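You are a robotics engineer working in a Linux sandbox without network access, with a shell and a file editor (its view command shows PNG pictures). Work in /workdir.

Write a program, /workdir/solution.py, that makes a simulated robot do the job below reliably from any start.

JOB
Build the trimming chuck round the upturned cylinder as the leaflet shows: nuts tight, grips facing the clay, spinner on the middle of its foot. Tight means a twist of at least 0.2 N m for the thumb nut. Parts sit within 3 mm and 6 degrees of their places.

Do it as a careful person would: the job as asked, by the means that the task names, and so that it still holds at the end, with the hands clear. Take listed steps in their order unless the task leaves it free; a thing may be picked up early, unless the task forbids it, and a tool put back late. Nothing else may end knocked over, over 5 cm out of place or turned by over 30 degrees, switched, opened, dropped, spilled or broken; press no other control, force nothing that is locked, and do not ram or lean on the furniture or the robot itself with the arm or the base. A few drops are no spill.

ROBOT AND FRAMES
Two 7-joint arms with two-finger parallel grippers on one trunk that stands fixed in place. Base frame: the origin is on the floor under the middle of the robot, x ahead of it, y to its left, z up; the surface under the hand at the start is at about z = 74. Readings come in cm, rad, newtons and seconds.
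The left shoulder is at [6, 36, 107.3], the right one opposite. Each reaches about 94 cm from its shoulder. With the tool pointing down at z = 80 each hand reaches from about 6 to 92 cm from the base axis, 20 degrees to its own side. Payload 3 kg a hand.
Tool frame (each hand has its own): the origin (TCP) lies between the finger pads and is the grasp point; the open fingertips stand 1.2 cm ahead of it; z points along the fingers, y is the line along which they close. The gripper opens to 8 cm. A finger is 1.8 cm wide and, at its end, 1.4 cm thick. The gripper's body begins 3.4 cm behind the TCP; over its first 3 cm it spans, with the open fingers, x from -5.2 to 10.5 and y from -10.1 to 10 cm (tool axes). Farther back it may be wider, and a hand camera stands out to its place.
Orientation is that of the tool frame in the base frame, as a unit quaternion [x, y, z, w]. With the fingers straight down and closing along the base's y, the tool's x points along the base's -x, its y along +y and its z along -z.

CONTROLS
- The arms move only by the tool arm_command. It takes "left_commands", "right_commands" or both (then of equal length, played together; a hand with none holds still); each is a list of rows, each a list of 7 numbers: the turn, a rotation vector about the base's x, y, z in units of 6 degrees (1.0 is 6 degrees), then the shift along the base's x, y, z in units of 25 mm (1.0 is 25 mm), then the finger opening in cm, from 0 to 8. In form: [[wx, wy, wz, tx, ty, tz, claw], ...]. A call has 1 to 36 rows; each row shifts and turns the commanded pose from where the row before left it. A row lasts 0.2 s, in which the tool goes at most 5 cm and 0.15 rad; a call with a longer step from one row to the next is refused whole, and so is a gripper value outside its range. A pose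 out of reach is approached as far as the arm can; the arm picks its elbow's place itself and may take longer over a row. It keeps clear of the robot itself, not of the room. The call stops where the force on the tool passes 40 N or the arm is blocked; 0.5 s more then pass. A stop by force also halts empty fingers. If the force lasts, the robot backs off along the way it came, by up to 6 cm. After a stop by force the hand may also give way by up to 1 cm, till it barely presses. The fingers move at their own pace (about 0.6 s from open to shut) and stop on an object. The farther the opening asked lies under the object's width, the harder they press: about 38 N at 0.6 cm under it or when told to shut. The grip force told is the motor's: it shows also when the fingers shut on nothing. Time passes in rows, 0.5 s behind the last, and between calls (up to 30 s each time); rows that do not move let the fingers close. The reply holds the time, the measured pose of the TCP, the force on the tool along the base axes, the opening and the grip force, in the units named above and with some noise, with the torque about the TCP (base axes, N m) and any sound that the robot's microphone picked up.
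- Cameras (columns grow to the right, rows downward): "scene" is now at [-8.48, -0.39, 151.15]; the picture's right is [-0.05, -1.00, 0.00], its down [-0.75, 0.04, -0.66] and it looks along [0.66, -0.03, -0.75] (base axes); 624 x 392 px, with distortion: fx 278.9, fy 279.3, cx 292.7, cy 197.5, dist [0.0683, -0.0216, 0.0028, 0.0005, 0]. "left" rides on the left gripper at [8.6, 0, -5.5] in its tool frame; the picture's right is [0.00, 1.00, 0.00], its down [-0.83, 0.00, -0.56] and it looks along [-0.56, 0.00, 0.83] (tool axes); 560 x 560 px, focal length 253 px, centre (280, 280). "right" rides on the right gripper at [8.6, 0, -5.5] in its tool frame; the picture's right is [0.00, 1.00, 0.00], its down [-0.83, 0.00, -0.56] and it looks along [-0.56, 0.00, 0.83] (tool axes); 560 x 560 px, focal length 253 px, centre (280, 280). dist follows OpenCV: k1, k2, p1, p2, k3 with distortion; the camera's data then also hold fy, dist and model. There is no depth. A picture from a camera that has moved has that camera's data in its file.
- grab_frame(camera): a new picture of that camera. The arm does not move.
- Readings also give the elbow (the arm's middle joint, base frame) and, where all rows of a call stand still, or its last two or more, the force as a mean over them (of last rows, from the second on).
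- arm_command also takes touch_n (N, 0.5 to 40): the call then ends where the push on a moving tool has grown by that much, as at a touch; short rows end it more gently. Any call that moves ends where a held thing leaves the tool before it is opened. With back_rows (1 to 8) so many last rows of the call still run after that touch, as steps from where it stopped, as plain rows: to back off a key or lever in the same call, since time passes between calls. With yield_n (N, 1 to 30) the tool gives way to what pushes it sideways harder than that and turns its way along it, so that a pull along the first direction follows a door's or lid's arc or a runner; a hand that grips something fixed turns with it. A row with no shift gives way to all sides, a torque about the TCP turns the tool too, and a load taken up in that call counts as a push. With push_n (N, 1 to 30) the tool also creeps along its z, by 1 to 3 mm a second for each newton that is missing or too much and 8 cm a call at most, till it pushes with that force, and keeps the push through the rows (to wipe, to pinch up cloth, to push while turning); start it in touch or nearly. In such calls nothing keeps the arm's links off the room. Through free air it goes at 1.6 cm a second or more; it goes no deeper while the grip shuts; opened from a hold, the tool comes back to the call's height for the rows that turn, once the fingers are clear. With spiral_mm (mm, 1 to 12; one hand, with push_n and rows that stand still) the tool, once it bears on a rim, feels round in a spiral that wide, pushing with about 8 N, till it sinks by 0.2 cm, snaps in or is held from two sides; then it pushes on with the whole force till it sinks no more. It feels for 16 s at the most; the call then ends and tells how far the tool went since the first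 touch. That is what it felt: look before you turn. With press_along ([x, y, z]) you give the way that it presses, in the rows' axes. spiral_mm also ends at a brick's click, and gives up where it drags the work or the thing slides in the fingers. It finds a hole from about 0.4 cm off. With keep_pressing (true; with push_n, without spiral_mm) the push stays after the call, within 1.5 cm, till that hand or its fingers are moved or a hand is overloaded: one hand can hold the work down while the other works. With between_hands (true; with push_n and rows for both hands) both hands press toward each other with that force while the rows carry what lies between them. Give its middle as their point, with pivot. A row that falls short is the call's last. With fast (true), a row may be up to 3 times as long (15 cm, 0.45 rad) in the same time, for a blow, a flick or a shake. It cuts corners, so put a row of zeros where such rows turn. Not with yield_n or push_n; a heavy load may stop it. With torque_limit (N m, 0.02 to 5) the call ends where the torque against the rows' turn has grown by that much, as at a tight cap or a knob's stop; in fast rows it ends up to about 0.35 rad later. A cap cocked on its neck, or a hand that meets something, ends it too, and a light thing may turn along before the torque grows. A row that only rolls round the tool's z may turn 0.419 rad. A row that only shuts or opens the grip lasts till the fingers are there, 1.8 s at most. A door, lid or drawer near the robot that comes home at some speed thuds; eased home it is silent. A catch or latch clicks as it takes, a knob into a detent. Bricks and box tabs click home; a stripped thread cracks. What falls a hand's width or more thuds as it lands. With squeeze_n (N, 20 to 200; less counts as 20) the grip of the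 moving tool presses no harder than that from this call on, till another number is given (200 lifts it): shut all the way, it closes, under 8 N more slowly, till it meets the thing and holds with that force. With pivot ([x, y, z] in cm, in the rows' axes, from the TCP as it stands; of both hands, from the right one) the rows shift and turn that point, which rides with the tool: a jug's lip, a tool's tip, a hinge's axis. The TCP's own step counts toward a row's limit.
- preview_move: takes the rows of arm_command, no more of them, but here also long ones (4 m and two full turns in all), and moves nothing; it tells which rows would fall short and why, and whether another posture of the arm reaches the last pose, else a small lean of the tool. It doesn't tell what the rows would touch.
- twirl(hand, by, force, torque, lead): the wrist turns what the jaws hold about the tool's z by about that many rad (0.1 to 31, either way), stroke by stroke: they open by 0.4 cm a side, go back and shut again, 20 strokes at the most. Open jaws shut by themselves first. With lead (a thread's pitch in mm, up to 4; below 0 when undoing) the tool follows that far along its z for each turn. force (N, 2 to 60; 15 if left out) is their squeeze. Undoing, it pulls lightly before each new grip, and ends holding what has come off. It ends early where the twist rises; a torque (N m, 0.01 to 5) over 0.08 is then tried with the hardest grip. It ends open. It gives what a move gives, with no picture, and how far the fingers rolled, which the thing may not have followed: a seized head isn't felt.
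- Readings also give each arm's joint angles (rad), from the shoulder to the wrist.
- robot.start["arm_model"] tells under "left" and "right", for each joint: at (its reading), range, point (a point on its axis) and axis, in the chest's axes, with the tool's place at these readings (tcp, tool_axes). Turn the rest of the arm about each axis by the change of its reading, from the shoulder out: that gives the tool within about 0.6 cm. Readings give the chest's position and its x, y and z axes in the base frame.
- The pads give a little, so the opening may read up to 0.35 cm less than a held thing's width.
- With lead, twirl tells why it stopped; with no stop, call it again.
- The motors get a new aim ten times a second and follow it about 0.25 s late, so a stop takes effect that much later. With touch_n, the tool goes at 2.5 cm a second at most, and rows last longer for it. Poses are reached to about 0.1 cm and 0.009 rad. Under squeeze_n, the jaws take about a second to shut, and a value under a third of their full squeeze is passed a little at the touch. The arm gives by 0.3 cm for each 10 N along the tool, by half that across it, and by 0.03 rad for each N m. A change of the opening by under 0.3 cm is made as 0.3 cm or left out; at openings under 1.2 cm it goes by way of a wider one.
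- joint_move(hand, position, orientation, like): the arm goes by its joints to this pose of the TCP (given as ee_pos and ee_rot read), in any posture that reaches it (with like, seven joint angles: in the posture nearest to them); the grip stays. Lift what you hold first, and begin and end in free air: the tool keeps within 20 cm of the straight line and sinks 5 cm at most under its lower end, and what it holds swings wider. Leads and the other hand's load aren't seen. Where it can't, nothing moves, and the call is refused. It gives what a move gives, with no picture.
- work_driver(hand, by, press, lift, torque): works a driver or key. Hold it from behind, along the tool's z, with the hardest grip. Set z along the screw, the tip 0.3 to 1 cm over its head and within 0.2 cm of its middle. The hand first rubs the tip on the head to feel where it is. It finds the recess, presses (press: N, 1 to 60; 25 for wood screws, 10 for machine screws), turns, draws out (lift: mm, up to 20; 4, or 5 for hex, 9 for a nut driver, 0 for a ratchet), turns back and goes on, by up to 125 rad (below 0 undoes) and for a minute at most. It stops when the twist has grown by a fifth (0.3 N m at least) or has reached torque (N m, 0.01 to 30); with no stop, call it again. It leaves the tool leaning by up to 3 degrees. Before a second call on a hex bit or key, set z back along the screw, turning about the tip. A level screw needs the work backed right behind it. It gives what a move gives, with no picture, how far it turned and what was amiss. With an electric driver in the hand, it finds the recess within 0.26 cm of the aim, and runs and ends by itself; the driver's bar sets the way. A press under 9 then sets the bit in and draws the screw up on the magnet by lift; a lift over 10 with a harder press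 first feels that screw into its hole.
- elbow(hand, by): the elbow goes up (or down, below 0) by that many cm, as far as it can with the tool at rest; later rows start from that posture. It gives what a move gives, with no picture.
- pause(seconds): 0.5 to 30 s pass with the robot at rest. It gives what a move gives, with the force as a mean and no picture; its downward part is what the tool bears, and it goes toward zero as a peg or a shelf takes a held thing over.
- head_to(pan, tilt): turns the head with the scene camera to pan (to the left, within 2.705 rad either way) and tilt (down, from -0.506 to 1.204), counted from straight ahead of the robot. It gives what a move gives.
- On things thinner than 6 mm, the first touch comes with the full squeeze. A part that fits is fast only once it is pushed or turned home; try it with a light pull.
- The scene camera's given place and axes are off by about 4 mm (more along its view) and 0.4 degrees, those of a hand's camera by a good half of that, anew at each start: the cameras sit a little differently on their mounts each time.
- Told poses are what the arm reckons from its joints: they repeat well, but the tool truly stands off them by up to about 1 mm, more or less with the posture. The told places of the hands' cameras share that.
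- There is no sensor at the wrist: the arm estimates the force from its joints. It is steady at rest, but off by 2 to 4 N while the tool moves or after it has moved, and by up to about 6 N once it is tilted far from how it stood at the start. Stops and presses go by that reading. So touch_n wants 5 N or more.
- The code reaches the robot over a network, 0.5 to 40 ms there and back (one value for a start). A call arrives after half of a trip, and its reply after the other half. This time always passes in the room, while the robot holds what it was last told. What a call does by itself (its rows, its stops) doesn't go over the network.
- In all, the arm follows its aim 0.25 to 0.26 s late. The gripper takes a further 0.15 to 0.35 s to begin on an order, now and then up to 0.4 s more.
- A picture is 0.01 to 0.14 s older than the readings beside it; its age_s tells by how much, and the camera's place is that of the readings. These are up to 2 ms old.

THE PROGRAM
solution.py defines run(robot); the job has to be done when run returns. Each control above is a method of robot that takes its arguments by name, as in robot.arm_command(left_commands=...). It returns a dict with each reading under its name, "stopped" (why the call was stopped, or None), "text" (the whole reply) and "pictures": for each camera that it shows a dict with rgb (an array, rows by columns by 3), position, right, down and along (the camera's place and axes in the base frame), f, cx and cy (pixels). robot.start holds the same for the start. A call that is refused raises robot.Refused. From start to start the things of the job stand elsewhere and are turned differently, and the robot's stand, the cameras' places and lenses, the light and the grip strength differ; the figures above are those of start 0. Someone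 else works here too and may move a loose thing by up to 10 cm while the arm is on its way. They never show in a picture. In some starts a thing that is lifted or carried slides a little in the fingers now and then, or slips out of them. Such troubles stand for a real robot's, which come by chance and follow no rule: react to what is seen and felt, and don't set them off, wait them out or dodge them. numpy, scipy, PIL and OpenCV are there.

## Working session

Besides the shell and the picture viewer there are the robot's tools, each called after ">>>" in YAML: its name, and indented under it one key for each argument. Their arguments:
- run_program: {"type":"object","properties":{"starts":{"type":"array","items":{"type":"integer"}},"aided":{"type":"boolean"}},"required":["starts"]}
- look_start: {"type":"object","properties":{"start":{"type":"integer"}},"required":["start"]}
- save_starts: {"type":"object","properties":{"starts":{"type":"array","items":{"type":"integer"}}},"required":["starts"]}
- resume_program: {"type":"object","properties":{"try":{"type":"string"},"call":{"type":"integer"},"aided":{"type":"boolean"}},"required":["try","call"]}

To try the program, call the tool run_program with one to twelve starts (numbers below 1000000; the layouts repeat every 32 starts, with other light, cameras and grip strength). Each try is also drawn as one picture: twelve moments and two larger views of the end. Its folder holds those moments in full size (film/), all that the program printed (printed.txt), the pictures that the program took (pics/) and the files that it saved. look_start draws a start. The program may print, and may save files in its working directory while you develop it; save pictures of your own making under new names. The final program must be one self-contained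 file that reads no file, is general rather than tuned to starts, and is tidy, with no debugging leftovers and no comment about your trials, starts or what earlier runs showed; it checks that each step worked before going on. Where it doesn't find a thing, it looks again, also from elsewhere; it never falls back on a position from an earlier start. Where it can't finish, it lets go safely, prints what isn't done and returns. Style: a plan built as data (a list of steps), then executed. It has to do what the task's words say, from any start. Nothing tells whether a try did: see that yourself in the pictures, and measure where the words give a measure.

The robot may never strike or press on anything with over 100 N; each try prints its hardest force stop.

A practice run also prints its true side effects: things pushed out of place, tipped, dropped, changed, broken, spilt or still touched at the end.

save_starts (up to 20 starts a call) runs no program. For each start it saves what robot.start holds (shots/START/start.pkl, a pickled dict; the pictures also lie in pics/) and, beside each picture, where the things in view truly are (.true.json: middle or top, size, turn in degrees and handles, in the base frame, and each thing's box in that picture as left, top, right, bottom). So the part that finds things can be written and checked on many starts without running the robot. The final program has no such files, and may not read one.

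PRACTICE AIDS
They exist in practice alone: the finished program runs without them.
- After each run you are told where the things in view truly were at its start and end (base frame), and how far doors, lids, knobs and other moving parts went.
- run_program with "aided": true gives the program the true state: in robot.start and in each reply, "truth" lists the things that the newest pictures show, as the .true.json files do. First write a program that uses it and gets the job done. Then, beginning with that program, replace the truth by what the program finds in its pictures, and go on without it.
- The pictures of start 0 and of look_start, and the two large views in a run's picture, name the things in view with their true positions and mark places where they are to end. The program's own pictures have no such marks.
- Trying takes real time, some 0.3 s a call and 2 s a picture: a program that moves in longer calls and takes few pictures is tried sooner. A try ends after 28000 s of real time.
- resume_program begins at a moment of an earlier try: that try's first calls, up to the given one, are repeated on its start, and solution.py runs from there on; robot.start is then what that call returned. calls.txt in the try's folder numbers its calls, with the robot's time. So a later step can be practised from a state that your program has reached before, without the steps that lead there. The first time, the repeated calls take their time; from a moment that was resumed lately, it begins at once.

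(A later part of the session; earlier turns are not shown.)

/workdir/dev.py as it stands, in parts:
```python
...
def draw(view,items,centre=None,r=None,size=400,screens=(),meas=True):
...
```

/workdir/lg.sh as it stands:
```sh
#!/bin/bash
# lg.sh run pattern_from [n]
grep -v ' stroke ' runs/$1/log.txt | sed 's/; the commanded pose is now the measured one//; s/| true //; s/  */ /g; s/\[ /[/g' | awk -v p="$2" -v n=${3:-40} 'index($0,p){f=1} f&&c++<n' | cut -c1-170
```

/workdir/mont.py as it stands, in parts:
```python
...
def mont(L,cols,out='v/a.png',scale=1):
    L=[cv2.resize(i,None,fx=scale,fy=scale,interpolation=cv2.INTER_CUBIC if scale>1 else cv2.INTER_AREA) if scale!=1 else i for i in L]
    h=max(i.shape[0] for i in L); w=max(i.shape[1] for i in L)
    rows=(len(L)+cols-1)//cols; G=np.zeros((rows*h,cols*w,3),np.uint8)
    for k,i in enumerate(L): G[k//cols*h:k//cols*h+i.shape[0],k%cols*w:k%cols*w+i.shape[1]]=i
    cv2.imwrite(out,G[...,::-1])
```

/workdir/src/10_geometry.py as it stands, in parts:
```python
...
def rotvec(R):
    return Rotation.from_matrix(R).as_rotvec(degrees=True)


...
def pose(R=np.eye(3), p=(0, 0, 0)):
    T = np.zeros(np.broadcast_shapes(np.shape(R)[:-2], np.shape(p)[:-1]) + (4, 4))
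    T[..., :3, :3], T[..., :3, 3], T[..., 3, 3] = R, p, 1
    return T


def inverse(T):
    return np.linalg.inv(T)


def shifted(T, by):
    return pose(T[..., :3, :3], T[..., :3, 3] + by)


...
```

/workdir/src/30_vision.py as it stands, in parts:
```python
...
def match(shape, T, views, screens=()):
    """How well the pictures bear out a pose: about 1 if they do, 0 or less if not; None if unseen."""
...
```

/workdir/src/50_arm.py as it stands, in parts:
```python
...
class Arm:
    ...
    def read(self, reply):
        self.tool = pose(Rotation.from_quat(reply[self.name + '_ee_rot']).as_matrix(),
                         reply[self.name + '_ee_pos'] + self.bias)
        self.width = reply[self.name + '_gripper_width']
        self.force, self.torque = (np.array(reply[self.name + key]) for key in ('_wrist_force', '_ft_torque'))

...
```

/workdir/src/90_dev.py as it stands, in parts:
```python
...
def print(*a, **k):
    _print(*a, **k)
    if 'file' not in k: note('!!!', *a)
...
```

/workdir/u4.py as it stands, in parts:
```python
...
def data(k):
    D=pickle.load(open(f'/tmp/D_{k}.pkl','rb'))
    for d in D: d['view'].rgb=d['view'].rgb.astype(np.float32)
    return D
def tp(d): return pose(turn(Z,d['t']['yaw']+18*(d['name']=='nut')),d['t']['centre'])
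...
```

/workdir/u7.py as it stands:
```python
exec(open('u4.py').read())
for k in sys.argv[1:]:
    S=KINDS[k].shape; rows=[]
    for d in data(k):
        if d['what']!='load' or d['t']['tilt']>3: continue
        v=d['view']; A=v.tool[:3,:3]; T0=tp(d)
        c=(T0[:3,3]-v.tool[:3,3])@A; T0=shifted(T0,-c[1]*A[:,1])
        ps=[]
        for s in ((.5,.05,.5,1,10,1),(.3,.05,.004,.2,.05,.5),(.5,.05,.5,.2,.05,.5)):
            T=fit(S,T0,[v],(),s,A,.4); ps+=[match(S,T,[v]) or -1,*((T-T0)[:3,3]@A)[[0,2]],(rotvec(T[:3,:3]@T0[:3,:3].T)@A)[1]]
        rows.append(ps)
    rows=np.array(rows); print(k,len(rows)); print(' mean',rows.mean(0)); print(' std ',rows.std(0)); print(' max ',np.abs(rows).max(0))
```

```bash
cd /workdir; ls /tmp/D_*; ./lg.sh 018_start2 '=====' 140
```

```text
/tmp/D_cushion.pkl
/tmp/D_cylinder.pkl
/tmp/D_grip.pkl
/tmp/D_nut.pkl
/tmp/D_rod.pkl
/tmp/D_slider.pkl
/tmp/D_spinner.pkl
[66s c38 p16] ===== mount slider 0 
[87s c40 p17] follow slider 0.87 0.06 0.14 slider err [-0.04 0.05 0.04] yaw -0/0.0 tilt 0/0
[87s c40 p17] move slider left True 1.2 lean 0 0 open 4.4 
[90s c42 p18] follow slider 0.73 0.02 0.04 slider err [-0.05 0.04 0.06] yaw -0/0.0 tilt 0/0
[99s c49 p18] gripped 2.57 [-1.2 1.4 -1.4] 
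[104s c52 p19] load 0.77 0.59 [-0.14 0.01 0.15] [0.13 0.07 0.19] slider err [0.1 -0.04 -0.1 ] yaw -9/-9.0 tilt 0/0
[104s c52 p19] plate 0.95 0.04 0.18 
[112s c56 p19] touch -0.04 [-0.2 -0.3 0.3] [0.02 -0.01] 
[118s c61 p20] plate 1.01 0.02 0.04 
[118s c61 p20] home slider 0.66 [-0.08 0.03 -0.01] [0. 0.12 -0.15] slider err [-0.01 0.07 -0.05] yaw -9/-9.0 tilt 0/0
[118s c61 p20] ===== mount slider 120 
[122s c63 p21] follow slider 0.79 0.01 0.33 slider err [-0.03 -0.02 -0.01] yaw -179/-179.0 tilt 0/0
[122s c63 p21] move slider left True 1.3 lean 0 0 open 4.4 
[123s c65 p22] follow slider 0.73 0.01 0.03 slider err [-0.04 -0.01 -0.01] yaw -179/-179.0 tilt 0/0
[132s c70 p22] gripped 2.57 [-1.3 -0.9 -1. ] 
[137s c73 p23] load 0.72 0.72 [-0.08 0.01 0.03] [0.02 -0.5 0.07] slider err [0.02 0.03 -0.12] yaw 111/112.0 tilt 1/1
[137s c73 p23] plate 1.28 0.07 0.05 
[146s c77 p23] touch 0.0 [-0.6 0.4 0.5] [-0.03 0.01] 
[151s c82 p24] plate 1.11 0.01 0.07 
[151s c82 p24] home slider 0.77 [-0.01 0.08 0. ] [0.15 0.22 -0.26] slider err [-0. -0. -0.04] yaw 111/112.0 tilt 0/0
[151s c82 p24] ===== mount slider -120 
[156s c84 p25] follow slider 0.82 0.12 0.04 slider err [-0.01 0.03 -0.01] yaw 28/29.0 tilt 0/0
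[156s c84 p25] move slider left False 10.0 lean 24 False open 8.0 
[158s c86 p26] follow slider 0.77 0.01 0.09 slider err [-0.01 0.02 -0.01] yaw 28/29.0 tilt 0/0
[168s c93 p26] gripped 7.0 [-1.2 -0.2 0.1] 
[170s c94 p26] set down 18 [42.05 3.91 76.04] 
[185s c102 p27] follow slider 0.9 0.13 9.33 slider err [-0.03 0.04 -0.01] yaw 21/21.0 tilt 0/0
[185s c102 p27] move slider left True 1.3 lean 0 0 open 4.4 
[190s c104 p28] follow slider 0.8 0.02 0.09 slider err [-0.02 0.03 -0.02] yaw 21/21.0 tilt 0/0
[199s c111 p28] gripped 2.57 [0.2 0.4 0.3] 
[207s c114 p29] load 0.76 0.57 [-0.07 0.01 0.13] [-0.08 -0.36 -0.04] slider err [-0.06 -0.06 -0.06] yaw -128/-128.0 tilt 0/0
[207s c114 p29] plate 0.76 0.08 0.06 
[215s c118 p29] touch -0.08 [-0.4 -0.9 1.5] [-0.03 -0.02] 
[221s c123 p30] plate 0.87 0.04 0.04 
[221s c123 p30] home slider 0.76 [0.01 0.04 -0.03] [0.07 -0.19 -0.45] slider err [0.03 0.05 -0.05] yaw -129/-129.0 tilt 0/0
[221s c123 p30] ===== mount nut 0 
[224s c125 p31] follow nut 1.0 0.17 0.93 nut err [0.03 0.11 0.09] yaw 22/40.0 tilt 0/0
[224s c125 p31] move nut left True 1.2 lean 0 0 open 4.3 
[226s c127 p32] follow nut 0.94 0.06 0.4 nut err [0.04 0.06 0.08] yaw 22/40.0 tilt 0/0
[236s c134 p32] gripped 2.45 [0.5 0.8 -1.7] 
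[244s c137 p33] load 1.29 1.29 [0.1 0.01 0. ] [-0.05 -0.48 0. ] nut err [-0.07 0.06 -0.02] yaw 171/-170.0 tilt 0/1
[244s c137 p33] plate 0.84 0.08 0.16 
[249s c141 p33] touch 0.59 [-1.1 -0.8 0.4] [0.05 -0.01] 
[251s c143 p34] load 1.29 1.29 [-0.01 0. 0.01] [-0.04 -0.22 -0.02] nut err [-0.08 0.01 -0.06] yaw 172/-170.0 tilt 0/1
[251s c143 p34] plate 0.89 0.01 0.02 
[256s c147 p34] touch 0.51 [-1.3 -0.7 0.7] [-0.02 -0.03] 
[261s c148 p34] STOP stopped in row 2 (left hand): it sank and bears again, or is held from two sides 
[262s c149 p34] spiral 0.02 [-0.6 -0.6 5.2] [-0.13 0.01] 
[268s c154 p35] plate 0.78 0.02 0.02 
[268s c154 p35] home nut 1.01 [-0.06 0.01 0. ] [-0.05 -0.35 0.76] nut err [0.01 0.07 -0.01] yaw 172/-170.0 tilt 0/0
[268s c154 p35] ===== mount nut 120 
[272s c156 p36] follow nut 1.0 0.05 0.48 nut err [-0.05 -0.05 0.04] yaw 2/56.0 tilt 0/0
[272s c156 p36] move nut left True 0.8 lean 0 0 open 4.3 
[274s c158 p37] follow nut 0.99 0.0 0.03 nut err [-0.05 -0.04 0.04] yaw 2/56.0 tilt 0/0
[283s c165 p37] gripped 2.46 [-0.7 -1.9 0.4] 
[288s c168 p38] load 1.34 1.34 [0.04 0.02 -0.02] [0.04 -0.41 -0.01] nut err [-0.02 -0. -0.1 ] yaw 3/57.0 tilt 0/0
[288s c168 p38] plate 1.4 0.1 0.12 
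[293s c172 p38] touch -0.03 [-1.2 -0.1 1. ] [-0.02 0.03] 
[298s c177 p39] plate 1.12 0.02 0.08 
[298s c177 p39] home nut 1.02 [-0.03 -0. 0.01] [-0.07 -0.1 0.38] nut err [-0.02 -0.03 0.01] yaw 4/58.0 tilt 0/0
[298s c177 p39] ===== tighten nut 120 
[298s c177 p39] strokes left 0 180 
[301s c179 p40] plate 1.13 0.02 0.08 
[301s c179 p40] gauge 1.02 [-0. -0.01 0.56] nut err [0.01 -0.01 -0.05] yaw 3/58.0 tilt 0/0
[495s c243 p41] plate 1.42 0.07 0.07 
[495s c243 p41] gauge 1.01 [0. -0. -0.06] nut err [-0.05 0.02 -0.06] yaw 12/30.0 tilt 0/0
[495s c243 p41] strokes left 0 36 
[498s c245 p42] plate 1.17 0.04 0.05 
[498s c245 p42] gauge 1.05 [0.01 -0. -0.05] nut err [-0.01 0.02 -0.04] yaw 13/30.0 tilt 0/0
[512s c257 p43] plate 1.27 0.01 0.05 
[512s c257 p43] gauge 1.05 [0. -0. -0.06] nut err [-0.02 0.02 -0.05] yaw 12/30.0 tilt 0/0
[512s c257 p43] lag 23 
[512s c257 p43] ===== mount nut -120 
[522s c259 p44] follow nut 1.0 0.09 2.5 nut err [0.02 0.01 0.04] yaw 173/174.0 tilt 90/90
[522s c259 p44] move nut left False 10.6 lean 24 False open 5.5 
[534s c261 p45] follow nut 0.91 0.01 0.11 nut err [0.02 0.01 0.04] yaw 173/174.0 tilt 90/90
[544s c268 p45] gripped 2.51 [0.5 0.1 0.9] 
[545s c269 p45] set down 45 [42.64 3.63 75.87] 
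[562s c277 p46] follow nut 1.12 0.39 17.02 nut err [-0.07 0.01 0.04] yaw 23/-174.0 tilt 0/0
[562s c277 p46] move nut left True 0.9 lean 0 0 open 4.3 
[564s c279 p47] follow nut 1.07 0.02 0.17 nut err [-0.06 0.02 0.04] yaw 23/-174.0 tilt 0/0
[573s c286 p47] gripped 2.44 [-0.6 0.6 0.2] 
[577s c289 p48] load 1.26 1.26 [0.04 0.01 0. ] [-0.07 -0.39 0.02] nut err [-0.02 0.06 -0.04] yaw -93/178.0 tilt 1/1
[577s c289 p48] plate 1.48 0.08 0.05 
[583s c293 p48] touch 0.54 [-0.9 -0.1 -0.9] [0.03 0. ] 
[584s c295 p49] load 1.25 1.25 [-0. 0. 0.] [-0.1 -0.14 0.01] nut err [-0.05 0.1 0.03] yaw -93/178.0 tilt 0/0
[584s c295 p49] plate 1.55 0.03 0.1 
[589s c299 p49] touch 0.6 [0.1 -1.5 1. ] [0.04 -0.02] 
[592s c300 p49] STOP stopped in row 2 (left hand): it sank and bears again, or is held from two sides 
[593s c301 p49] spiral 0.04 [-0.4 -2.5 1.2] [-0.09 0.1 ] 
[598s c306 p50] plate 1.56 0.02 0.13 
[598s c306 p50] home nut 1.12 [-0.02 0.05 0.01] [-0.32 -0.35 0.33] nut err [-0.05 0.06 0. ] yaw -92/178.0 tilt 0/0
[598s c306 p50] ===== mount cushion 0 
[609s c309 p51] follow cushion 0.7 0.09 0.14 cushion err [-0.01 0.12 0. ] yaw -0/-10.0 tilt 0/0
[609s c309 p51] move cushion right True 2.3 lean 0 0 open 7.56 
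[615s c311 p52] follow cushion 0.62 0.01 0.72 cushion err [-0.02 0.13 -0. ] yaw -1/-10.0 tilt 0/0
[624s c318 p52] gripped 5.36 [2.8 -0.6 1. ] 
[630s c321 p53] load 0.61 0.38 [-0.27 0. 0.19] [-0.02 0.62 -0. ] cushion err [0.17 0.05 -0.18] yaw -8/-17.0 tilt 1/0
[630s c321 p53] plate 0.87 0.09 0.41 
[635s c325 p53] touch 0.33 [2.6 -0.1 1.1] [-0.01 -0.02] 
[640s c330 p54] plate 0.96 0.03 0.03 
[640s c330 p54] home cushion 0.51 [-0.21 0.01 0.02] [-0.35 0.87 -0.54] cushion err [0.04 0.04 -0.12] yaw -9/-17.0 tilt 1/2
[645s c332 p55] plate 0.92 0.01 0.1 
[645s c332 p55] home cushion 0.53 [-0.22 -0.01 0.02] [0.02 0.95 3.37] cushion err [0.04 0.03 -0.12] yaw -5/-17.0 tilt 1/2
[645s c332 p55] follow cushion 0.46 0.03 4.35 cushion err [0.02 0.03 -0.1 ] yaw -1/-17.0 tilt 0/2
[653s c334 p56] follow cushion 0.64 0.03 1.5 cushion err [0.05 0.02 -0.09] yaw 1/-17.0 tilt 0/2
[653s c334 p56] move cushion right True 4.2 lean 0 0 open 7.56 
[661s c336 p57] follow cushion 0.59 0.02 0.76 cushion err [0.04 0.03 -0.09] yaw 2/-17.0 tilt 0/2
[670s c343 p57] gripped 5.39 [2.8 0.8 0.1] 
[673s c346 p58] load 0.55 0.41 [-0.33 -0. 0.17] [-1.17 -0.9 -0.1 ] cushion err [0.16 0.3 -0.32] yaw 7/-11.0 tilt 2/2
[673s c346 p58] plate 0.97 0.02 0.12 
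[678s c350 p58] touch 0.31 [2.6 1. 0.6] [-0.03 -0.02] 
[683s c355 p59] plate 0.93 0.02 0.06 
[683s c355 p59] home cushion 0.58 [-0.17 -0.16 0. ] [-0.48 1.16 -0.6 ] plate err [-0.12 -0.1 0.06] yaw 6/-98.0 tilt 1/0
[687s c357 p60] plate 0.91 0.01 0.08 
[687s c357 p60] home cushion 0.55 [-0.21 -0.14 0.03] [-1.63 0.49 0.11] cushion err [0.04 0.11 -0.12] yaw 7/-12.0 tilt 2/2
[687s c357 p60] follow cushion 0.49 0.06 7.65 cushion err [0.01 0.06 -0.12] yaw -1/-12.0 tilt 0/2
[696s c359 p61] follow cushion 0.59 0.03 3.84 cushion err [0.02 0.08 -0.11] yaw 10/-12.0 tilt 0/2
[696s c359 p61] move cushion right True 3.3 lean 0 0 open 7.56 
[707s c361 p62] follow cushion 0.49 0.01 1.2 cushion err [0.03 0.07 -0.11] yaw 9/-12.0 tilt 0/2
[717s c368 p62] gripped 5.42 [3.5 -0.4 0.9] 
[724s c371 p63] load 0.55 0.55 [-0.21 -0. 0.03] [-0.27 0.48 0.01] cushion err [-0.14 0.06 -0.25] yaw 126/105.0 tilt 0/2
[724s c371 p63] plate 0.95 0.05 0.25 
[729s c375 p63] touch 0.35 [1.2 -1.2 -0.6] [-0.02 -0.03] 
[733s c380 p64] plate 0.86 0.03 0.04 
[733s c380 p64] home cushion 0.62 [0.18 -0.03 0.02] [-0.35 -0.42 -0.36] cushion err [0.09 0.11 -0.14] yaw 126/106.0 tilt 1/1
[733s c380 p64] ===== mount rod 0 
[743s c383 p65] follow rod 0.39 0.04 0.53 rod err [0.02 0. -0.01] yaw -1/-90.0 tilt 0/0
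[743s c383 p65] move rod left True 0.5 lean 0 0 open 3.0 
[745s c385 p66] follow rod 0.45 0.02 0.05 rod err [0.03 0.02 -0.01] yaw -1/-90.0 tilt 0/0
[754s c392 p66] gripped 1.18 [-0.3 -1.7 -0.4] 
[759s c395 p67] load 0.68 0.55 [0.02 0.01 0.03] [0.08 -2.06 0.03] rod err [0.11 -0.02 -0.1 ] yaw -9/-98.0 tilt 2/0
[759s c395 p67] plate 1.07 0.06 0.41 
[766s c399 p67] touch 0.21 [0.4 -0.3 -0.6] [0.05 -0.02] 
[771s c404 p68] plate 1.14 0.01 0.07 
[771s c404 p68] home rod 0.45 [-0.03 -0.01 0. ] [-0.04 0.06 0.25] rod err [0.12 -0.04 -0.03] yaw -9/-99.0 tilt 0/0
[771s c404 p68] ===== mount rod 120 
[774s c406 p69] follow rod 0.03 0.0 0.03 rod err [-0.02 -0.04 0.02] yaw -0/-90.0 tilt 0/0
[774s c406 p69] !!! mount rod: the rod is not where it was 
[784s c412 p71] follow rod 0.52 0.49 1.89 rod err [-0.15 0.05 0.05] yaw -1/-90.0 tilt 0/0
```

View /workdir/runs/018_start2/film.png

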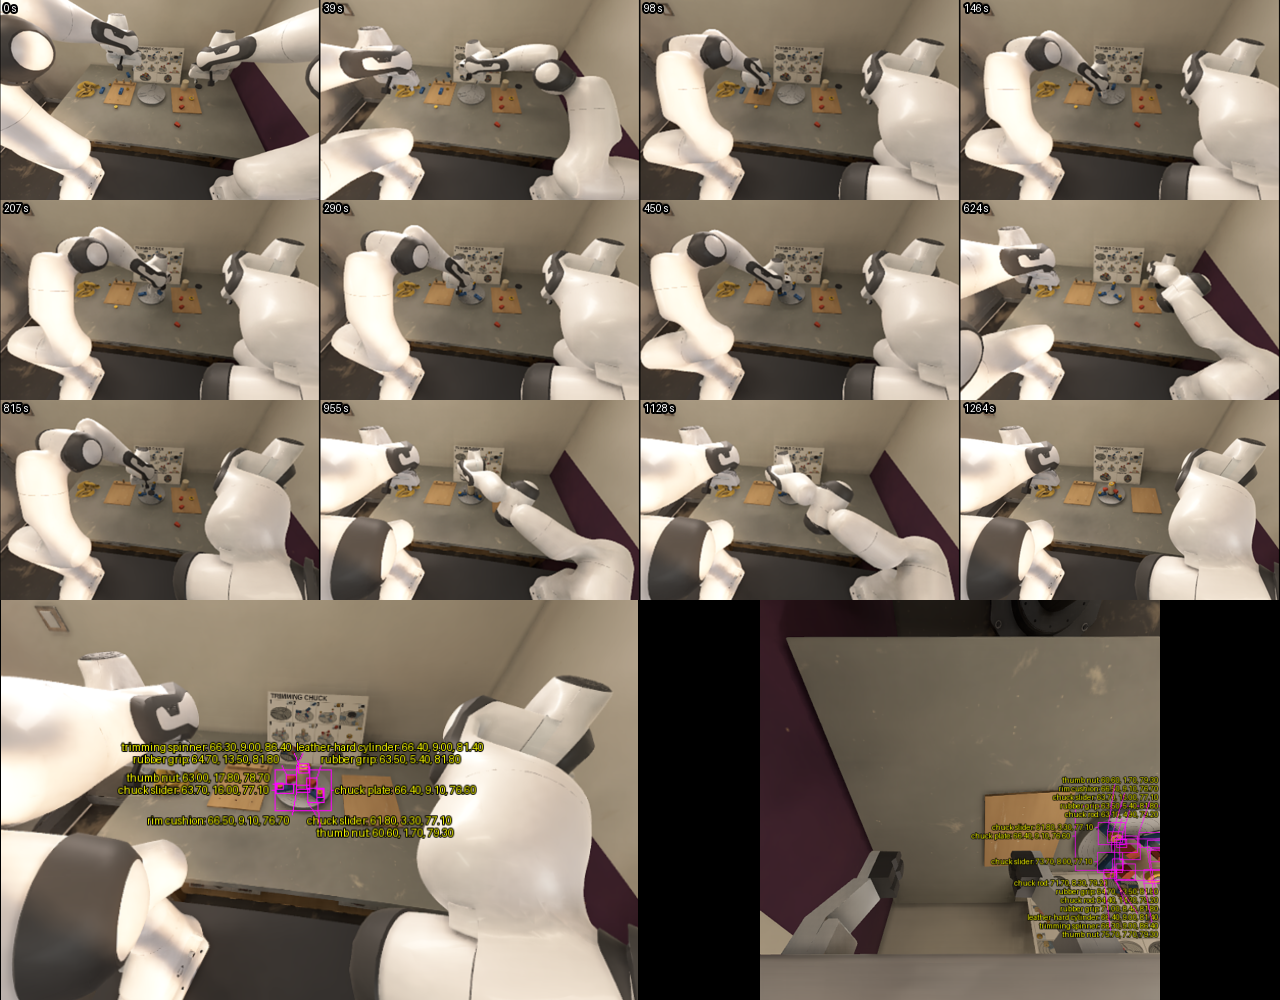

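```bash
cd /workdir && python3 u7.py slider nut cushion rod cylinder grip spinner; for s in 2 3 4 6 7 9 10 13; do echo == $s; grep -E ' load |!!!' runs/018_start$s/log.txt | sed 's/  */ /g; s/\[ /[/g; s/| true//' | awk '/!!!/{print substr($0,1,110); next} {print substr($0,1,150)}' | grep -vE 'rod|way is' | head -24; done 2>&1 | cut -c1-150 | head -150
```

```text
slider 27
 mean [0.75 0.05 0.07 0.14 0.48 0.12 0.   0.   0.72 0.04 0.07 0.  ]
 std  [0.06 0.05 0.06 0.37 0.21 0.07 0.   0.01 0.05 0.05 0.06 0.01]
 max  [0.86 0.13 0.19 1.05 0.76 0.28 0.   0.01 0.8  0.13 0.18 0.02]
nut 31
 mean [ 1.08  0.11  0.04 -0.19  0.98  0.17  0.   -0.    1.06  0.13  0.03 -0.  ]
 std  [0.1  0.07 0.06 0.89 0.11 0.08 0.   0.   0.09 0.05 0.06 0.  ]
 max  [1.26 0.25 0.15 1.89 1.22 0.28 0.   0.01 1.28 0.23 0.13 0.  ]
cushion 10
 mean [ 0.66 -0.19  0.27 -1.39  0.11  0.06  0.    0.    0.46 -0.12  0.19 -0.  ]
 std  [0.1  0.08 0.06 1.58 0.1  0.08 0.   0.   0.16 0.1  0.08 0.  ]
 max  [0.77 0.35 0.37 5.02 0.28 0.17 0.   0.01 0.75 0.26 0.33 0.01]
rod 15
 mean [ 0.55 -0.1   0.11 -0.03  0.42  0.06  0.   -0.    0.48 -0.07  0.09 -0.  ]
 std  [0.08 0.18 0.1  1.72 0.08 0.12 0.   0.   0.07 0.18 0.12 0.  ]
 max  [0.7  0.52 0.36 2.57 0.55 0.23 0.   0.01 0.56 0.34 0.36 0.  ]
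cylinder 3
 mean [ 0.49 -0.08  0.    0.29  0.24 -0.06 -0.   -0.01  0.4  -0.07  0.   -0.  ]
 std  [0.07 0.02 0.06 0.31 0.13 0.07 0.   0.01 0.06 0.02 0.06 0.01]
 max  [0.56 0.09 0.08 0.6  0.41 0.13 0.   0.02 0.47 0.08 0.09 0.01]
grip 14
 mean [ 0.86 -0.23  0.15 -0.93  0.51 -0.01  0.   -0.    0.75 -0.17  0.12 -0.  ]
 std  [0.19 0.12 0.1  1.07 0.13 0.07 0.   0.   0.21 0.22 0.17 0.  ]
 max  [1.19 0.35 0.27 2.27 0.76 0.14 0.   0.01 1.08 0.45 0.29 0.  ]
spinner 2
 mean [ 0.71 -0.21  0.11  1.32  0.35 -0.04  0.    0.    0.66 -0.27  0.16  0.  ]
 std  [0.02 0.02 0.02 0.48 0.07 0.05 0.   0.   0.03 0.04 0.04 0.  ]
 max  [0.74 0.23 0.13 1.8  0.43 0.09 0.   0.   0.69 0.31 0.19 0.  ]
== 2
[104s c52 p19] load 0.77 0.59 [-0.14 0.01 0.15] [0.13 0.07 0.19]  slider err [0.1 -0.04 -0.1 ] yaw -9/-9.0 tilt 0/0
[137s c73 p23] load 0.72 0.72 [-0.08 0.01 0.03] [0.02 -0.5 0.07]  slider err [0.02 0.03 -0.12] yaw 111/112.0 tilt 1/1
[207s c114 p29] load 0.76 0.57 [-0.07 0.01 0.13] [-0.08 -0.36 -0.04]  slider err [-0.06 -0.06 -0.06] yaw -128/-128.0 tilt 0/0
[244s c137 p33] load 1.29 1.29 [0.1 0.01 0. ] [-0.05 -0.48 0. ]  nut err [-0.07 0.06 -0.02] yaw 171/-170.0 tilt 0/1
[251s c143 p34] load 1.29 1.29 [-0.01 0. 0.01] [-0.04 -0.22 -0.02]  nut err [-0.08 0.01 -0.06] yaw 172/-170.0 tilt 0/1
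[288s c168 p38] load 1.34 1.34 [0.04 0.02 -0.02] [0.04 -0.41 -0.01]  nut err [-0.02 -0. -0.1 ] yaw 3/57.0 tilt 0/0
[577s c289 p48] load 1.26 1.26 [0.04 0.01 0. ] [-0.07 -0.39 0.02]  nut err [-0.02 0.06 -0.04] yaw -93/178.0 tilt 1/1
[584s c295 p49] load 1.25 1.25 [-0. 0. 0.] [-0.1 -0.14 0.01]  nut err [-0.05 0.1 0.03] yaw -93/178.0 tilt 0/0
[630s c321 p53] load 0.61 0.38 [-0.27 0. 0.19] [-0.02 0.62 -0. ]  cushion err [0.17 0.05 -0.18] yaw -8/-17.0 tilt 1/0
[673s c346 p58] load 0.55 0.41 [-0.33 -0. 0.17] [-1.17 -0.9 -0.1 ]  cushion err [0.16 0.3 -0.32] yaw 7/-11.0 tilt 2/2
[724s c371 p63] load 0.55 0.55 [-0.21 -0. 0.03] [-0.27 0.48 0.01]  cushion err [-0.14 0.06 -0.25] yaw 126/105.0 tilt 0/2
[881s c482 p83] load 0.52 0.52 [0.03 0.01 -0.01] [-0.08 0.29 -0.03]  cylinder err [0.11 0.08 -0.04] yaw -9/-92.0 tilt 1/1
[914s c505 p87] load 0.63 0.29 [-0.39 -0. 0.27] [0.3 -1.58 0.32]  grip err [0.35 0.01 -0.25] yaw -9/-8.0 tilt 2/0
[925s c512 p88] load 0.52 0.52 [-0. -0. 0.] [0.03 0.06 0.1 ]  grip err [0.34 0.05 -0.31] yaw -9/-8.0 tilt 0/1
[985s c539 p92] load 0.58 0.44 [-0.33 -0.01 0.12] [-0.02 -1.56 0.33]  grip err [-0.03 0.43 -0.3 ] yaw 111/112.0 tilt 2/0
[995s c545 p93] load 0.64 0.54 [-0.15 0.03 0.11] [0.59 -1.1 0.41]  grip err [-0.22 0.49 -0.42] yaw 111/112.0 tilt 1/2
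[1025s c555 p94] load 0.67 0.67 [-0.02 0.01 0. ] [-0.06 -0.09 0.04]  grip err [-0.21 0.51 -0.41] yaw 112/112.0 tilt 1/3
[1056s c564 p94] !!! mount grip: the grip does not go in 
[1088s c586 p97] load 0.56 0.22 [-0.42 0. 0.36] [0.41 -1.56 0.26]  grip err [-0.12 0.41 -0.33] yaw 112/112.0 tilt 2/0
[1100s c594 p98] load 0.63 0.63 [0. -0. -0.] [0.08 -0. -0.01]  grip err [-0.07 0.37 -0.27] yaw 112/112.0 tilt 0/2
[1165s c623 p103] load 0.51 0.51 [-0.11 -0.05 0. ] [-0.02 -1.75 -0.15]  grip err [0.07 -0.02 -0.03] yaw -128/-128.0 tilt 2/2
[1176s c631 p104] load 0.2 -0.03 [-0.25 0.01 -0.09] [-0.05 -6.16 -0.16]  grip err [0.29 0.39 -0.67] yaw -128/-128.0 tilt 6/48
[1176s c631 p104] !!! mount grip: the grip sits badly in the fingers 
[1208s c653 p107] load 0.51 0.51 [-0.06 0.05 -0.01] [0.18 -0.08 -0.01]  grip err [0.02 0.15 -0.07] yaw -128/-128.0 tilt 0/1
== 3
[110s c54 p20] load 0.67 0.67 [-0.02 -0.02 0.01] [0.11 -0.13 -0.29]  slider err [0.14 -0.05 -0.23] yaw 4/4.0 tilt 1/1
[151s c77 p24] load 0.75 0.75 [-0.02 -0.02 0.03] [0.1 0.12 -0.08]  slider err [0.06 -0.1 -0.22] yaw 124/124.0 tilt 0/0
[170s c90 p27] !!! mount slider: the slider is not where it was 
[197s c108 p31] load 0.81 0.81 [0.04 -0.02 0.02] [0.36 -0.19 -0.32]  slider err [0.06 0.12 -0.22] yaw -116/-116.0 tilt 1/1
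[230s c131 p35] load 1.33 1.19 [-0.09 -0.02 0.13] [0.01 -0.38 -0.2 ]  nut err [0. 0.02 -0.15] yaw -32/-158.0 tilt 0/0
[262s c154 p39] load 1.22 1.22 [-0.03 -0.01 -0.02] [-0.07 -0.04 0.17]  nut err [-0.03 0.02 -0.15] yaw 87/-75.0 tilt 0/0
[507s c256 p47] load 1.09 1.09 [-0.05 0. -0.02] [-0.05 -0.59 0.25]  nut err [0.01 -0.04 -0.23] yaw -117/116.0 tilt 1/0
[547s c277 p51] load 0.42 0.42 [-0.18 -0.02 0.05] [-0.17 -0.95 -0.01]  cushion err [-0.11 -0.06 -0.38] yaw 2/-85.0 tilt 1/1
[1328s c617 p121] !!! t 1328 calls 617 pics 121 real 2132 cpu 411 elbow -40.6 
== 4
[105s c52 p19] load 0.67 0.53 [0.01 -0. 0.14] [0.06 0.26 0.02]  slider err [0.01 -0.08 -0.1 ] yaw 0/0.0 tilt 0/0
[145s c75 p23] load 0.65 0.65 [-0.01 0. 0.04] [0.12 0.07 0.11]  slider err [-0.05 -0.13 -0.09] yaw 120/120.0 tilt 0/0
[176s c97 p26] !!! mount slider: the left arm did not get there: stopped in row 4 (left hand): the held thing 
[195s c113 p29] !!! mount slider: the left arm did not get there: stopped in row 6 (left hand): the held thing
[220s c132 p33] load 0.69 0.56 [-0.07 0. 0.12] [-0.01 -0.21 -0.26]  slider err [-0.07 -0.15 -0.12] yaw -120/-120.0 tilt 1/0
[254s c155 p37] load 1.04 1.04 [-0.01 -0.01 -0.02] [-0.01 -0.21 0.13]  nut err [0.03 0.02 -0.03] yaw -0/162.0 tilt 0/0
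[284s c178 p41] load 1.17 1.17 [0.02 -0. 0. ] [0.01 -0.3 -0.02]  nut err [-0.03 -0.02 -0.06] yaw -24/174.0 tilt 1/1
[516s c276 p49] load 1.05 1.05 [-0.03 -0. 0. ] [-0.11 -0.44 0.17]  nut err [-0.05 -0.06 -0.02] yaw 24/5.0 tilt 0/0
[559s c299 p53] load 0.54 0.17 [-0.32 -0.01 0.31] [-0.66 -2.42 -0.1 ]  cushion err [0.01 -0.28 -0.3 ] yaw 104/18.0 tilt 3/1
[802s c459 p78] load 0.47 0.47 [-0.05 -0.01 0.01] [0.18 0.36 0.04]  cylinder err [0.04 0.11 0.03] yaw -16/-147.0 tilt 1/1
[838s c481 p82] load 0.44 0.25 [-0.05 -0.02 0.21] [0.21 -2.22 -0.21]  grip err [0.22 -0.11 -0.18] yaw 0/1.0 tilt 3/1
[882s c507 p86] load 0.5 0.35 [-0.27 -0. 0.15] [0.04 -1.44 0.15]  grip err [-0.18 0.29 -0.14] yaw 120/120.0 tilt 1/0
[894s c515 p87] load 0.51 0.51 [-0. 0. 0.] [0.02 0.02 -0.01]  grip err [-0.16 0.23 -0.23] yaw 120/120.0 tilt 0/1
[938s c542 p91] load 0.57 0.22 [-0.12 -0.03 0.2 ] [0.1 -2.78 -0.19]  grip err [0.04 0.1 0.07] yaw -120/-120.0 tilt 3/1
[973s c566 p95] load 0.69 0.69 [-0.16 0. 0.02] [0.04 0.7 -0. ]  spinner err [0.03 0.17 -0.06] yaw -1/-91.0 tilt 1/1
[987s c576 p96] !!! t 987 calls 576 pics 96 real 1494 cpu 74 elbow -37.22 
== 6
[106s c51 p18] !!! mount slider: the left arm did not get there: stopped in row 7 (left hand): the held thing 
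[130s c71 p23] load 0.72 0.72 [0.06 -0.02 0.06] [-0.1 -0.05 0.03]  slider err [0.04 -0.12 -0.17] yaw 2/2.0 tilt 0/1
[163s c94 p27] load 0.78 0.78 [-0.11 -0.02 -0.04] [0.15 -0.45 -0.16]  slider err [0.06 -0.14 -0.17] yaw 123/123.0 tilt 1/1
[199s c117 p31] load 0.7 0.7 [-0.1 -0.02 0.04] [-0.03 0.01 0.05]  slider err [-0.04 -0.06 -0.12] yaw -117/-117.0 tilt 0/0
[218s c130 p34] !!! mount nut: the nut is not where it was 
[240s c147 p37] !!! mount nut: the left arm did not get there: stopped in row 5 (left hand): the held thing le
[262s c166 p41] load 1.01 1.01 [-0.06 -0.02 0.01] [-0.03 -0.13 0.08]  nut err [-0.08 -0.07 -0.06] yaw 39/-52.0 tilt 0/1
[269s c172 p42] load 1.02 1.02 [-0.01 -0. 0. ] [0.04 -0.1 0.1 ]  nut err [-0.02 -0.07 -0.03] yaw 39/-52.0 tilt 0/1
[306s c196 p46] load 1.0 1.0 [0.06 -0.04 0.01] [-0.12 -0.25 -0.04]  nut err [-0.13 0.12 0.02] yaw -21/-3.0 tilt 0/0
[313s c202 p47] load 0.99 0.99 [-0.01 -0. 0.01] [-0.09 -0.14 0.02]  nut err [-0.07 0.06 -0.1 ] yaw -21/-3.0 tilt 0/0
[559s c305 p55] load 0.93 0.93 [0. -0.03 0.02] [-0.05 -0.27 -0.06]  nut err [0.05 0.07 -0.02] yaw 27/81.0 tilt 1/1
[604s c328 p59] load 0.54 0.23 [-0.2 -0.01 0.21] [0.7 -1.87 0.15]  cushion err [-0.03 -0.14 -0.34] yaw 77/114.0 tilt 2/1
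[862s c414 p85] !!! t 862 calls 414 pics 85 real 1447 cpu 226 elbow -37.29 
== 7
[105s c52 p19] load 0.79 0.79 [-0.17 0.03 0. ] [0.25 -0.49 -0.02]  slider err [0.09 -0.03 -0.28] yaw -4/-4.0 tilt 0/1
[139s c75 p23] load 0.79 0.79 [-0.03 0.03 -0.07] [-0.11 -0.61 -0.2 ]  slider err [0.08 -0.12 -0.29] yaw 116/116.0 tilt 1/1
[146s c81 p24] load 0.81 0.81 [0.03 0. -0.03] [-0.06 -0. -0.02]  slider err [0.08 -0.07 -0.26] yaw 116/116.0 tilt 0/1
[182s c104 p28] load 0.71 0.71 [0.05 0.03 0.04] [-0.03 -0.05 -0.05]  slider err [-0.01 -0.09 -0.16] yaw -123/-123.0 tilt 0/0
[192s c110 p29] load 0.75 0.75 [-0.02 0. 0.02] [-0.06 -0.07 -0.03]  slider err [-0.02 -0.03 -0.24] yaw -123/-123.0 tilt 0/0
[229s c137 p35] load 1.02 0.91 [-0.16 0.03 0.31] [0.02 -0.83 -0.14]  nut err [-0.03 0.07 -0.17] yaw 68/-57.0 tilt 1/0
[236s c143 p36] load 1.0 1.0 [-0. 0. 0.] [0. 0.04 -0.05]  nut err [-0.07 0.02 -0.16] yaw 69/-57.0 tilt 0/1
[368s c205 p46] load 1.0 0.88 [0.01 0.03 0.12] [0.13 1.66 0.02]  nut err [-0.03 0.08 -0.06] yaw 152/-155.0 tilt 2/1
[375s c211 p47] load 1.03 1.03 [0. 0. -0.] [0. 0.07 -0.06]  nut err [-0. 0.1 -0.12] yaw 153/-154.0 tilt 0/1
[611s c305 p54] !!! mount nut: the nut is not where it was 
[639s c321 p58] load 1.2 1.2 [0.03 0.02 -0.01] [0.12 -0.36 -0.27]  nut err [-0. 0.03 -0.18] yaw -123/-68.0 tilt 0/1
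[685s c345 p62] load 0.54 0.25 [-0.31 -0.01 0.3 ] [-0.95 -1.35 0.07]  cushion err [0.1 -0.05 -0.34] yaw -4/154.0 tilt 2/1
[1016s c454 p99] !!! t 1016 calls 454 pics 99 real 1755 cpu 326 elbow -37.51 
== 9
[113s c54 p20] load 0.66 0.53 [-0.16 0.02 0.16] [-0.13 -0.24 -0.27]  slider err [0.15 0.02 -0.14] yaw -5/-5.0 tilt 0/1
[152s c75 p24] load 0.71 0.62 [-0.04 0.01 0.09] [0.1 -0.68 0.02]  slider err [0.14 -0.03 -0.18] yaw 114/114.0 tilt 0/0
[214s c115 p29] !!! mount slider: the left arm did not get there: stopped in row 3 (left hand): the held thing
[239s c135 p34] load 0.67 0.47 [-0.17 0.02 0.18] [0.01 -0.61 -0.34]  slider err [0.16 0.12 -0.15] yaw -126/-126.0 tilt 1/0
[273s c158 p38] load 1.06 0.82 [-0.06 0.01 0.18] [-0.02 -0.5 -0.24]  nut err [-0.01 0.07 -0.08] yaw -6/-168.0 tilt 1/0
[306s c181 p42] load 1.0 1.0 [0.03 0.01 -0.01] [0.14 -0.17 -0.08]  nut err [0.01 -0.02 -0.14] yaw 114/-120.0 tilt 0/1
[540s c284 p50] load 0.95 0.84 [-0.06 0.02 0.1 ] [-0.37 -0.96 0.17]  nut err [0.01 -0.04 -0.17] yaw -18/-37.0 tilt 1/0
[575s c307 p54] load 0.42 0.24 [-0.25 0.02 0.23] [-0.01 -0.54 0.03]  cushion err [0.16 -0.24 -0.3 ] yaw 9/-125.0 tilt 0/1
[619s c332 p59] load 0.6 0.16 [-0.34 -0.02 0.11] [-1.51 3.44 0.09]  cushion err [0.18 0.21 -0.25] yaw 128/-4.0 tilt 4/4
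[670s c363 p67] load 0.18 0.18 [0.2 -0.01 0.03] [0.17 0.48 0.01]  cushion err [0.32 0.43 -0.12] yaw 129/-7.0 tilt 0/6
[719s c394 p75] load 0.27 -0.03 [-0.49 0.02 0.33] [0.81 -12.56 0.22]  cushion err [0.03 0.01 -0.51] yaw 129/-13.0 tilt 13/3
[861s c498 p93] load 0.51 0.51 [0. 0. 0.06] [0.24 0.2 0.01]  cylinder err [0.07 0.07 -0.11] yaw -6/-38.0 tilt 0/0
[900s c527 p100] load 0.62 0.21 [-0.41 0.02 0.38] [0.14 -1.56 -0.33]  grip err [0.49 -0.03 -0.25] yaw -6/-6.0 tilt 1/0
[962s c562 p105] !!! mount grip: the right arm did not get there: stopped in row 7 (right hand): the arm was b
[994s c584 p111] load 0.53 0.25 [-0.14 -0.03 0.26] [0.02 4.29 -0.17]  grip err [-0.05 -0.01 -0.05] yaw 114/114.0 tilt 4/5
[1099s c637 p121] load 0.65 0.32 [-0.28 0.01 0.19] [-0.25 5.19 0.16]  grip err [0.31 0.45 -0.7 ] yaw -126/-126.0 tilt 5/179
[1110s c645 p122] load 0.59 0.59 [-0.01 0. 0.01] [0.02 0.26 -0.03]  grip err [0.32 0.51 -0.62] yaw -126/-126.0 tilt 0/176
[1140s c655 p123] load 0.67 0.67 [-0.01 0. 0. ] [0.08 0.12 -0.09]  grip err [0.28 0.51 -0.6 ] yaw -126/-126.0 tilt 0/176
[1169s c664 p123] !!! mount grip: the grip does not go in 
[1202s c686 p126] load 0.32 0.22 [-0.12 -0.03 0.13] [0. -0.81 -0.21]  grip err [0.03 0.09 -0.13] yaw -126/-126.0 tilt 1/179
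[1213s c694 p127] load 0.48 0.33 [-0.15 0.02 0.16] [0.11 1.26 0.34]  grip err [0.12 0.17 -0.35] yaw -126/-126.0 tilt 1/179
[1242s c704 p128] load 0.8 0.5 [-0.34 0.01 0.39] [0.03 3.47 0.12]  grip err [0.34 0.41 -0.67] yaw -126/-126.0 tilt 4/179
[1272s c713 p128] !!! mount grip: the grip does not go in 
[1304s c735 p131] load 0.32 0.32 [0.03 -0.05 -0.01] [0.11 -1.52 -0.19]  grip err [-0.02 -0.09 -0.02] yaw -126/-125.0 tilt 2/180
== 10
[111s c52 p19] load 0.75 0.75 [-0.06 -0.01 -0.03] [-0.11 -0.69 0.03]  slider err [-0.09 0.01 -0.16] yaw 2/2.0 tilt 1/0
[118s c58 p20] load 0.78 0.78 [0.01 0. -0.01] [-0.05 -0. -0.01]  slider err [-0.06 0.01 -0.09] yaw 1/1.0 tilt 0/0
[154s c81 p24] load 0.64 0.64 [-0.1 -0.01 0.03] [0.05 -0.03 -0.07]  slider err [0.08 0. -0.12] yaw 121/121.0 tilt 0/1
[189s c104 p28] load 0.67 0.67 [0.03 -0.01 0.03] [0.13 -0.22 0.12]  slider err [0.02 -0.02 -0.14] yaw -119/-119.0 tilt 0/0
[223s c127 p32] load 1.18 1.03 [-0.07 -0.02 0.14] [0.28 -0.29 0.25]  nut err [0.15 0.07 0. ] yaw -35/-17.0 tilt 0/0
[257s c150 p36] load 1.17 1.17 [0.1 0. 0.02] [-0.01 -0.06 0.21]  nut err [0.12 0.13 0.01] yaw -95/-114.0 tilt 0/0
[1178s c319 p66] !!! t 1178 calls 319 pics 66 real 2919 cpu 1437 elbow -56.31 
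== 13
[110s c52 p19] load 0.66 0.66 [0.02 0.04 0.06] [-0.01 0.2 -0.19]  slider err [-0. 0.06 -0.16] yaw -7/-6.0 tilt 1/1
[148s c75 p23] load 0.78 0.66 [-0.1 0.04 0.11] [0.28 -0.37 0.1 ]  slider err [0.05 -0.08 -0.18] yaw 113/113.0 tilt 1/0
[182s c98 p27] load 0.79 0.63 [-0.11 0.04 0.14] [-0.09 -0.03 -0.38]  slider err [-0.03 0. -0.11] yaw -126/-126.0 tilt 0/0
[216s c121 p31] load 1.29 1.03 [0.03 0.04 -0.09] [-0.07 0.59 -0.06]  nut err [-0.09 0.07 -0.08] yaw 65/-97.0 tilt 1/1
[245s c143 p35] load 0.96 0.96 [0.09 0.05 0.02] [0.09 0.03 0.1 ]  nut err [-0.14 0.16 -0.02] yaw 41/-14.0 tilt 0/1
[251s c149 p36] load 1.01 1.01 [-0.02 0. 0.01] [0.04 0.04 0.05]  nut err [-0.11 0.16 -0. ] yaw 41/-14.0 tilt 0/1
[498s c252 p44] load 1.16 1.16 [0.01 0.02 0.01] [-0.01 -0.16 -0.13]  nut err [0.07 0.2 0.05] yaw -19/-144.0 tilt 0/1
[505s c258 p45] load 1.17 1.17 [-0.02 0. 0.01] [-0.03 -0.15 -0.14]  nut err [0.06 0.11 -0.07] yaw -19/-144.0 tilt 0/0
[534s c270 p47] !!! mount cushion: the cushion is not where it was 
[605s c310 p62] load 0.56 0.17 [-0.27 0.05 0.46] [0.02 -1.96 -0.03]  cushion err [0.17 0.07 -0.36] yaw -6/-57.0 tilt 2/1
[639s c329 p66] !!! mount cushion: the fingers met something by the cushion 
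[683s c346 p69] load 0.61 0.38 [-0.22 0.03 0.13] [-3.05 -0.52 0.4 ]  cushion err [-0.31 -0.05 -0.24] yaw 129/69.0 tilt 3/4
[1099s c559 p98] !!! t 1099 calls 559 pics 98 real 1661 cpu 212 elbow -48.0 
```

```bash
cd /workdir && cat > w1.py <<'EOF'
exec(open('u4.py').read())
ims=[]
for k in ['cushion','grip','spinner']:
    S=KINDS[k].shape
    D=[d for d in data(k) if d['what']=='load' and d['t']['tilt']<=3]
    for sc in ((1,1,1),(1,.97,1),(1,.94,1),(1,.91,1),(1.02,.94,1.02)):
        rows=[]
        for d in D:
            v=d['view']; A=v.tool[:3,:3]; T0=tp(d)
            c=(T0[:3,3]-v.tool[:3,3])@A; T0=shifted(T0,-c[1]*A[:,1])
            T1=pose(A@np.diag(sc)@A.T@T0[:3,:3],T0[:3,3])
            T=fit(S,T1,[v],(),(.5,.05,.5,1,10,1),A,.4); rows.append([match(S,T,[v]) or -1,*((T-T0)[:3,3]@A)[[0,2]],(rotvec(T[:3,:3]@inverse(T1[:3,:3]))@A)[1]])
            if sc==(1,1,1) and d in D[:2]: ims.append(draw(v,[(S,T0)],T0[:3,3],4,500))
        rows=np.array(rows); print(k,sc,rows.mean(0),rows.std(0))
mont(ims,3)
EOF
rm -f v/a.png; python3 w1.py; cat mont.py
```

```text
cushion (1, 1, 1) [ 0.66 -0.19  0.27 -1.39] [0.1  0.08 0.06 1.58]
cushion (1, 0.97, 1) [ 0.52  0.02  0.1  -0.04] [0.05 0.08 0.07 1.61]
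cushion (1, 0.94, 1) [ 0.48  0.25 -0.08  1.33] [0.07 0.07 0.06 1.63]
cushion (1, 0.91, 1) [ 0.44  0.44 -0.23  2.27] [0.07 0.1  0.05 1.41]
cushion (1.02, 0.94, 1.02) [ 0.48  0.23 -0.07  2.06] [0.08 0.06 0.05 1.52]
grip (1, 1, 1) [ 0.86 -0.23  0.15 -0.93] [0.19 0.12 0.1  1.07]
grip (1, 0.97, 1) [ 2.29 -0.06  0.05 -0.09] [0.31 0.14 0.11 1.29]
grip (1, 0.94, 1) [ 2.35  0.12 -0.08  0.85] [0.29 0.12 0.1  1.5 ]
grip (1, 0.91, 1) [ 2.4   0.33 -0.21  1.85] [0.33 0.09 0.06 1.91]
grip (1.02, 0.94, 1.02) [ 2.16  0.09 -0.04  1.33] [0.35 0.11 0.06 1.79]
spinner (1, 1, 1) [ 0.71 -0.21  0.11  1.32] [0.02 0.02 0.02 0.48]
spinner (1, 0.97, 1) [ 1.31 -0.22  0.12 -0.04] [0.11 0.05 0.03 1.59]
spinner (1, 0.94, 1) [ 1.52  0.31 -0.21  0.82] [0.03 0.03 0.03 0.37]
spinner (1, 0.91, 1) [ 2.64  0.56 -0.38  1.64] [0.15 0.01 0.02 0.3 ]
spinner (1.02, 0.94, 1.02) [ 1.02  0.27 -0.16  1.15] [0.11 0.04 0.02 0.55]
import cv2,numpy as np
def mont(L,cols,out='v/a.png',scale=1):
    L=[cv2.resize(i,None,fx=scale,fy=scale,interpolation=cv2.INTER_CUBIC if scale>1 else cv2.INTER_AREA) if scale!=1 else i for i in L]
    h=max(i.shape[0] for i in L); w=max(i.shape[1] for i in L)
    rows=(len(L)+cols-1)//cols; G=np.zeros((rows*h,cols*w,3),np.uint8)
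    for k,i in enumerate(L): G[k//cols*h:k//cols*h+i.shape[0],k%cols*w:k%cols*w+i.shape[1]]=i
    cv2.imwrite(out,G[...,::-1])
```

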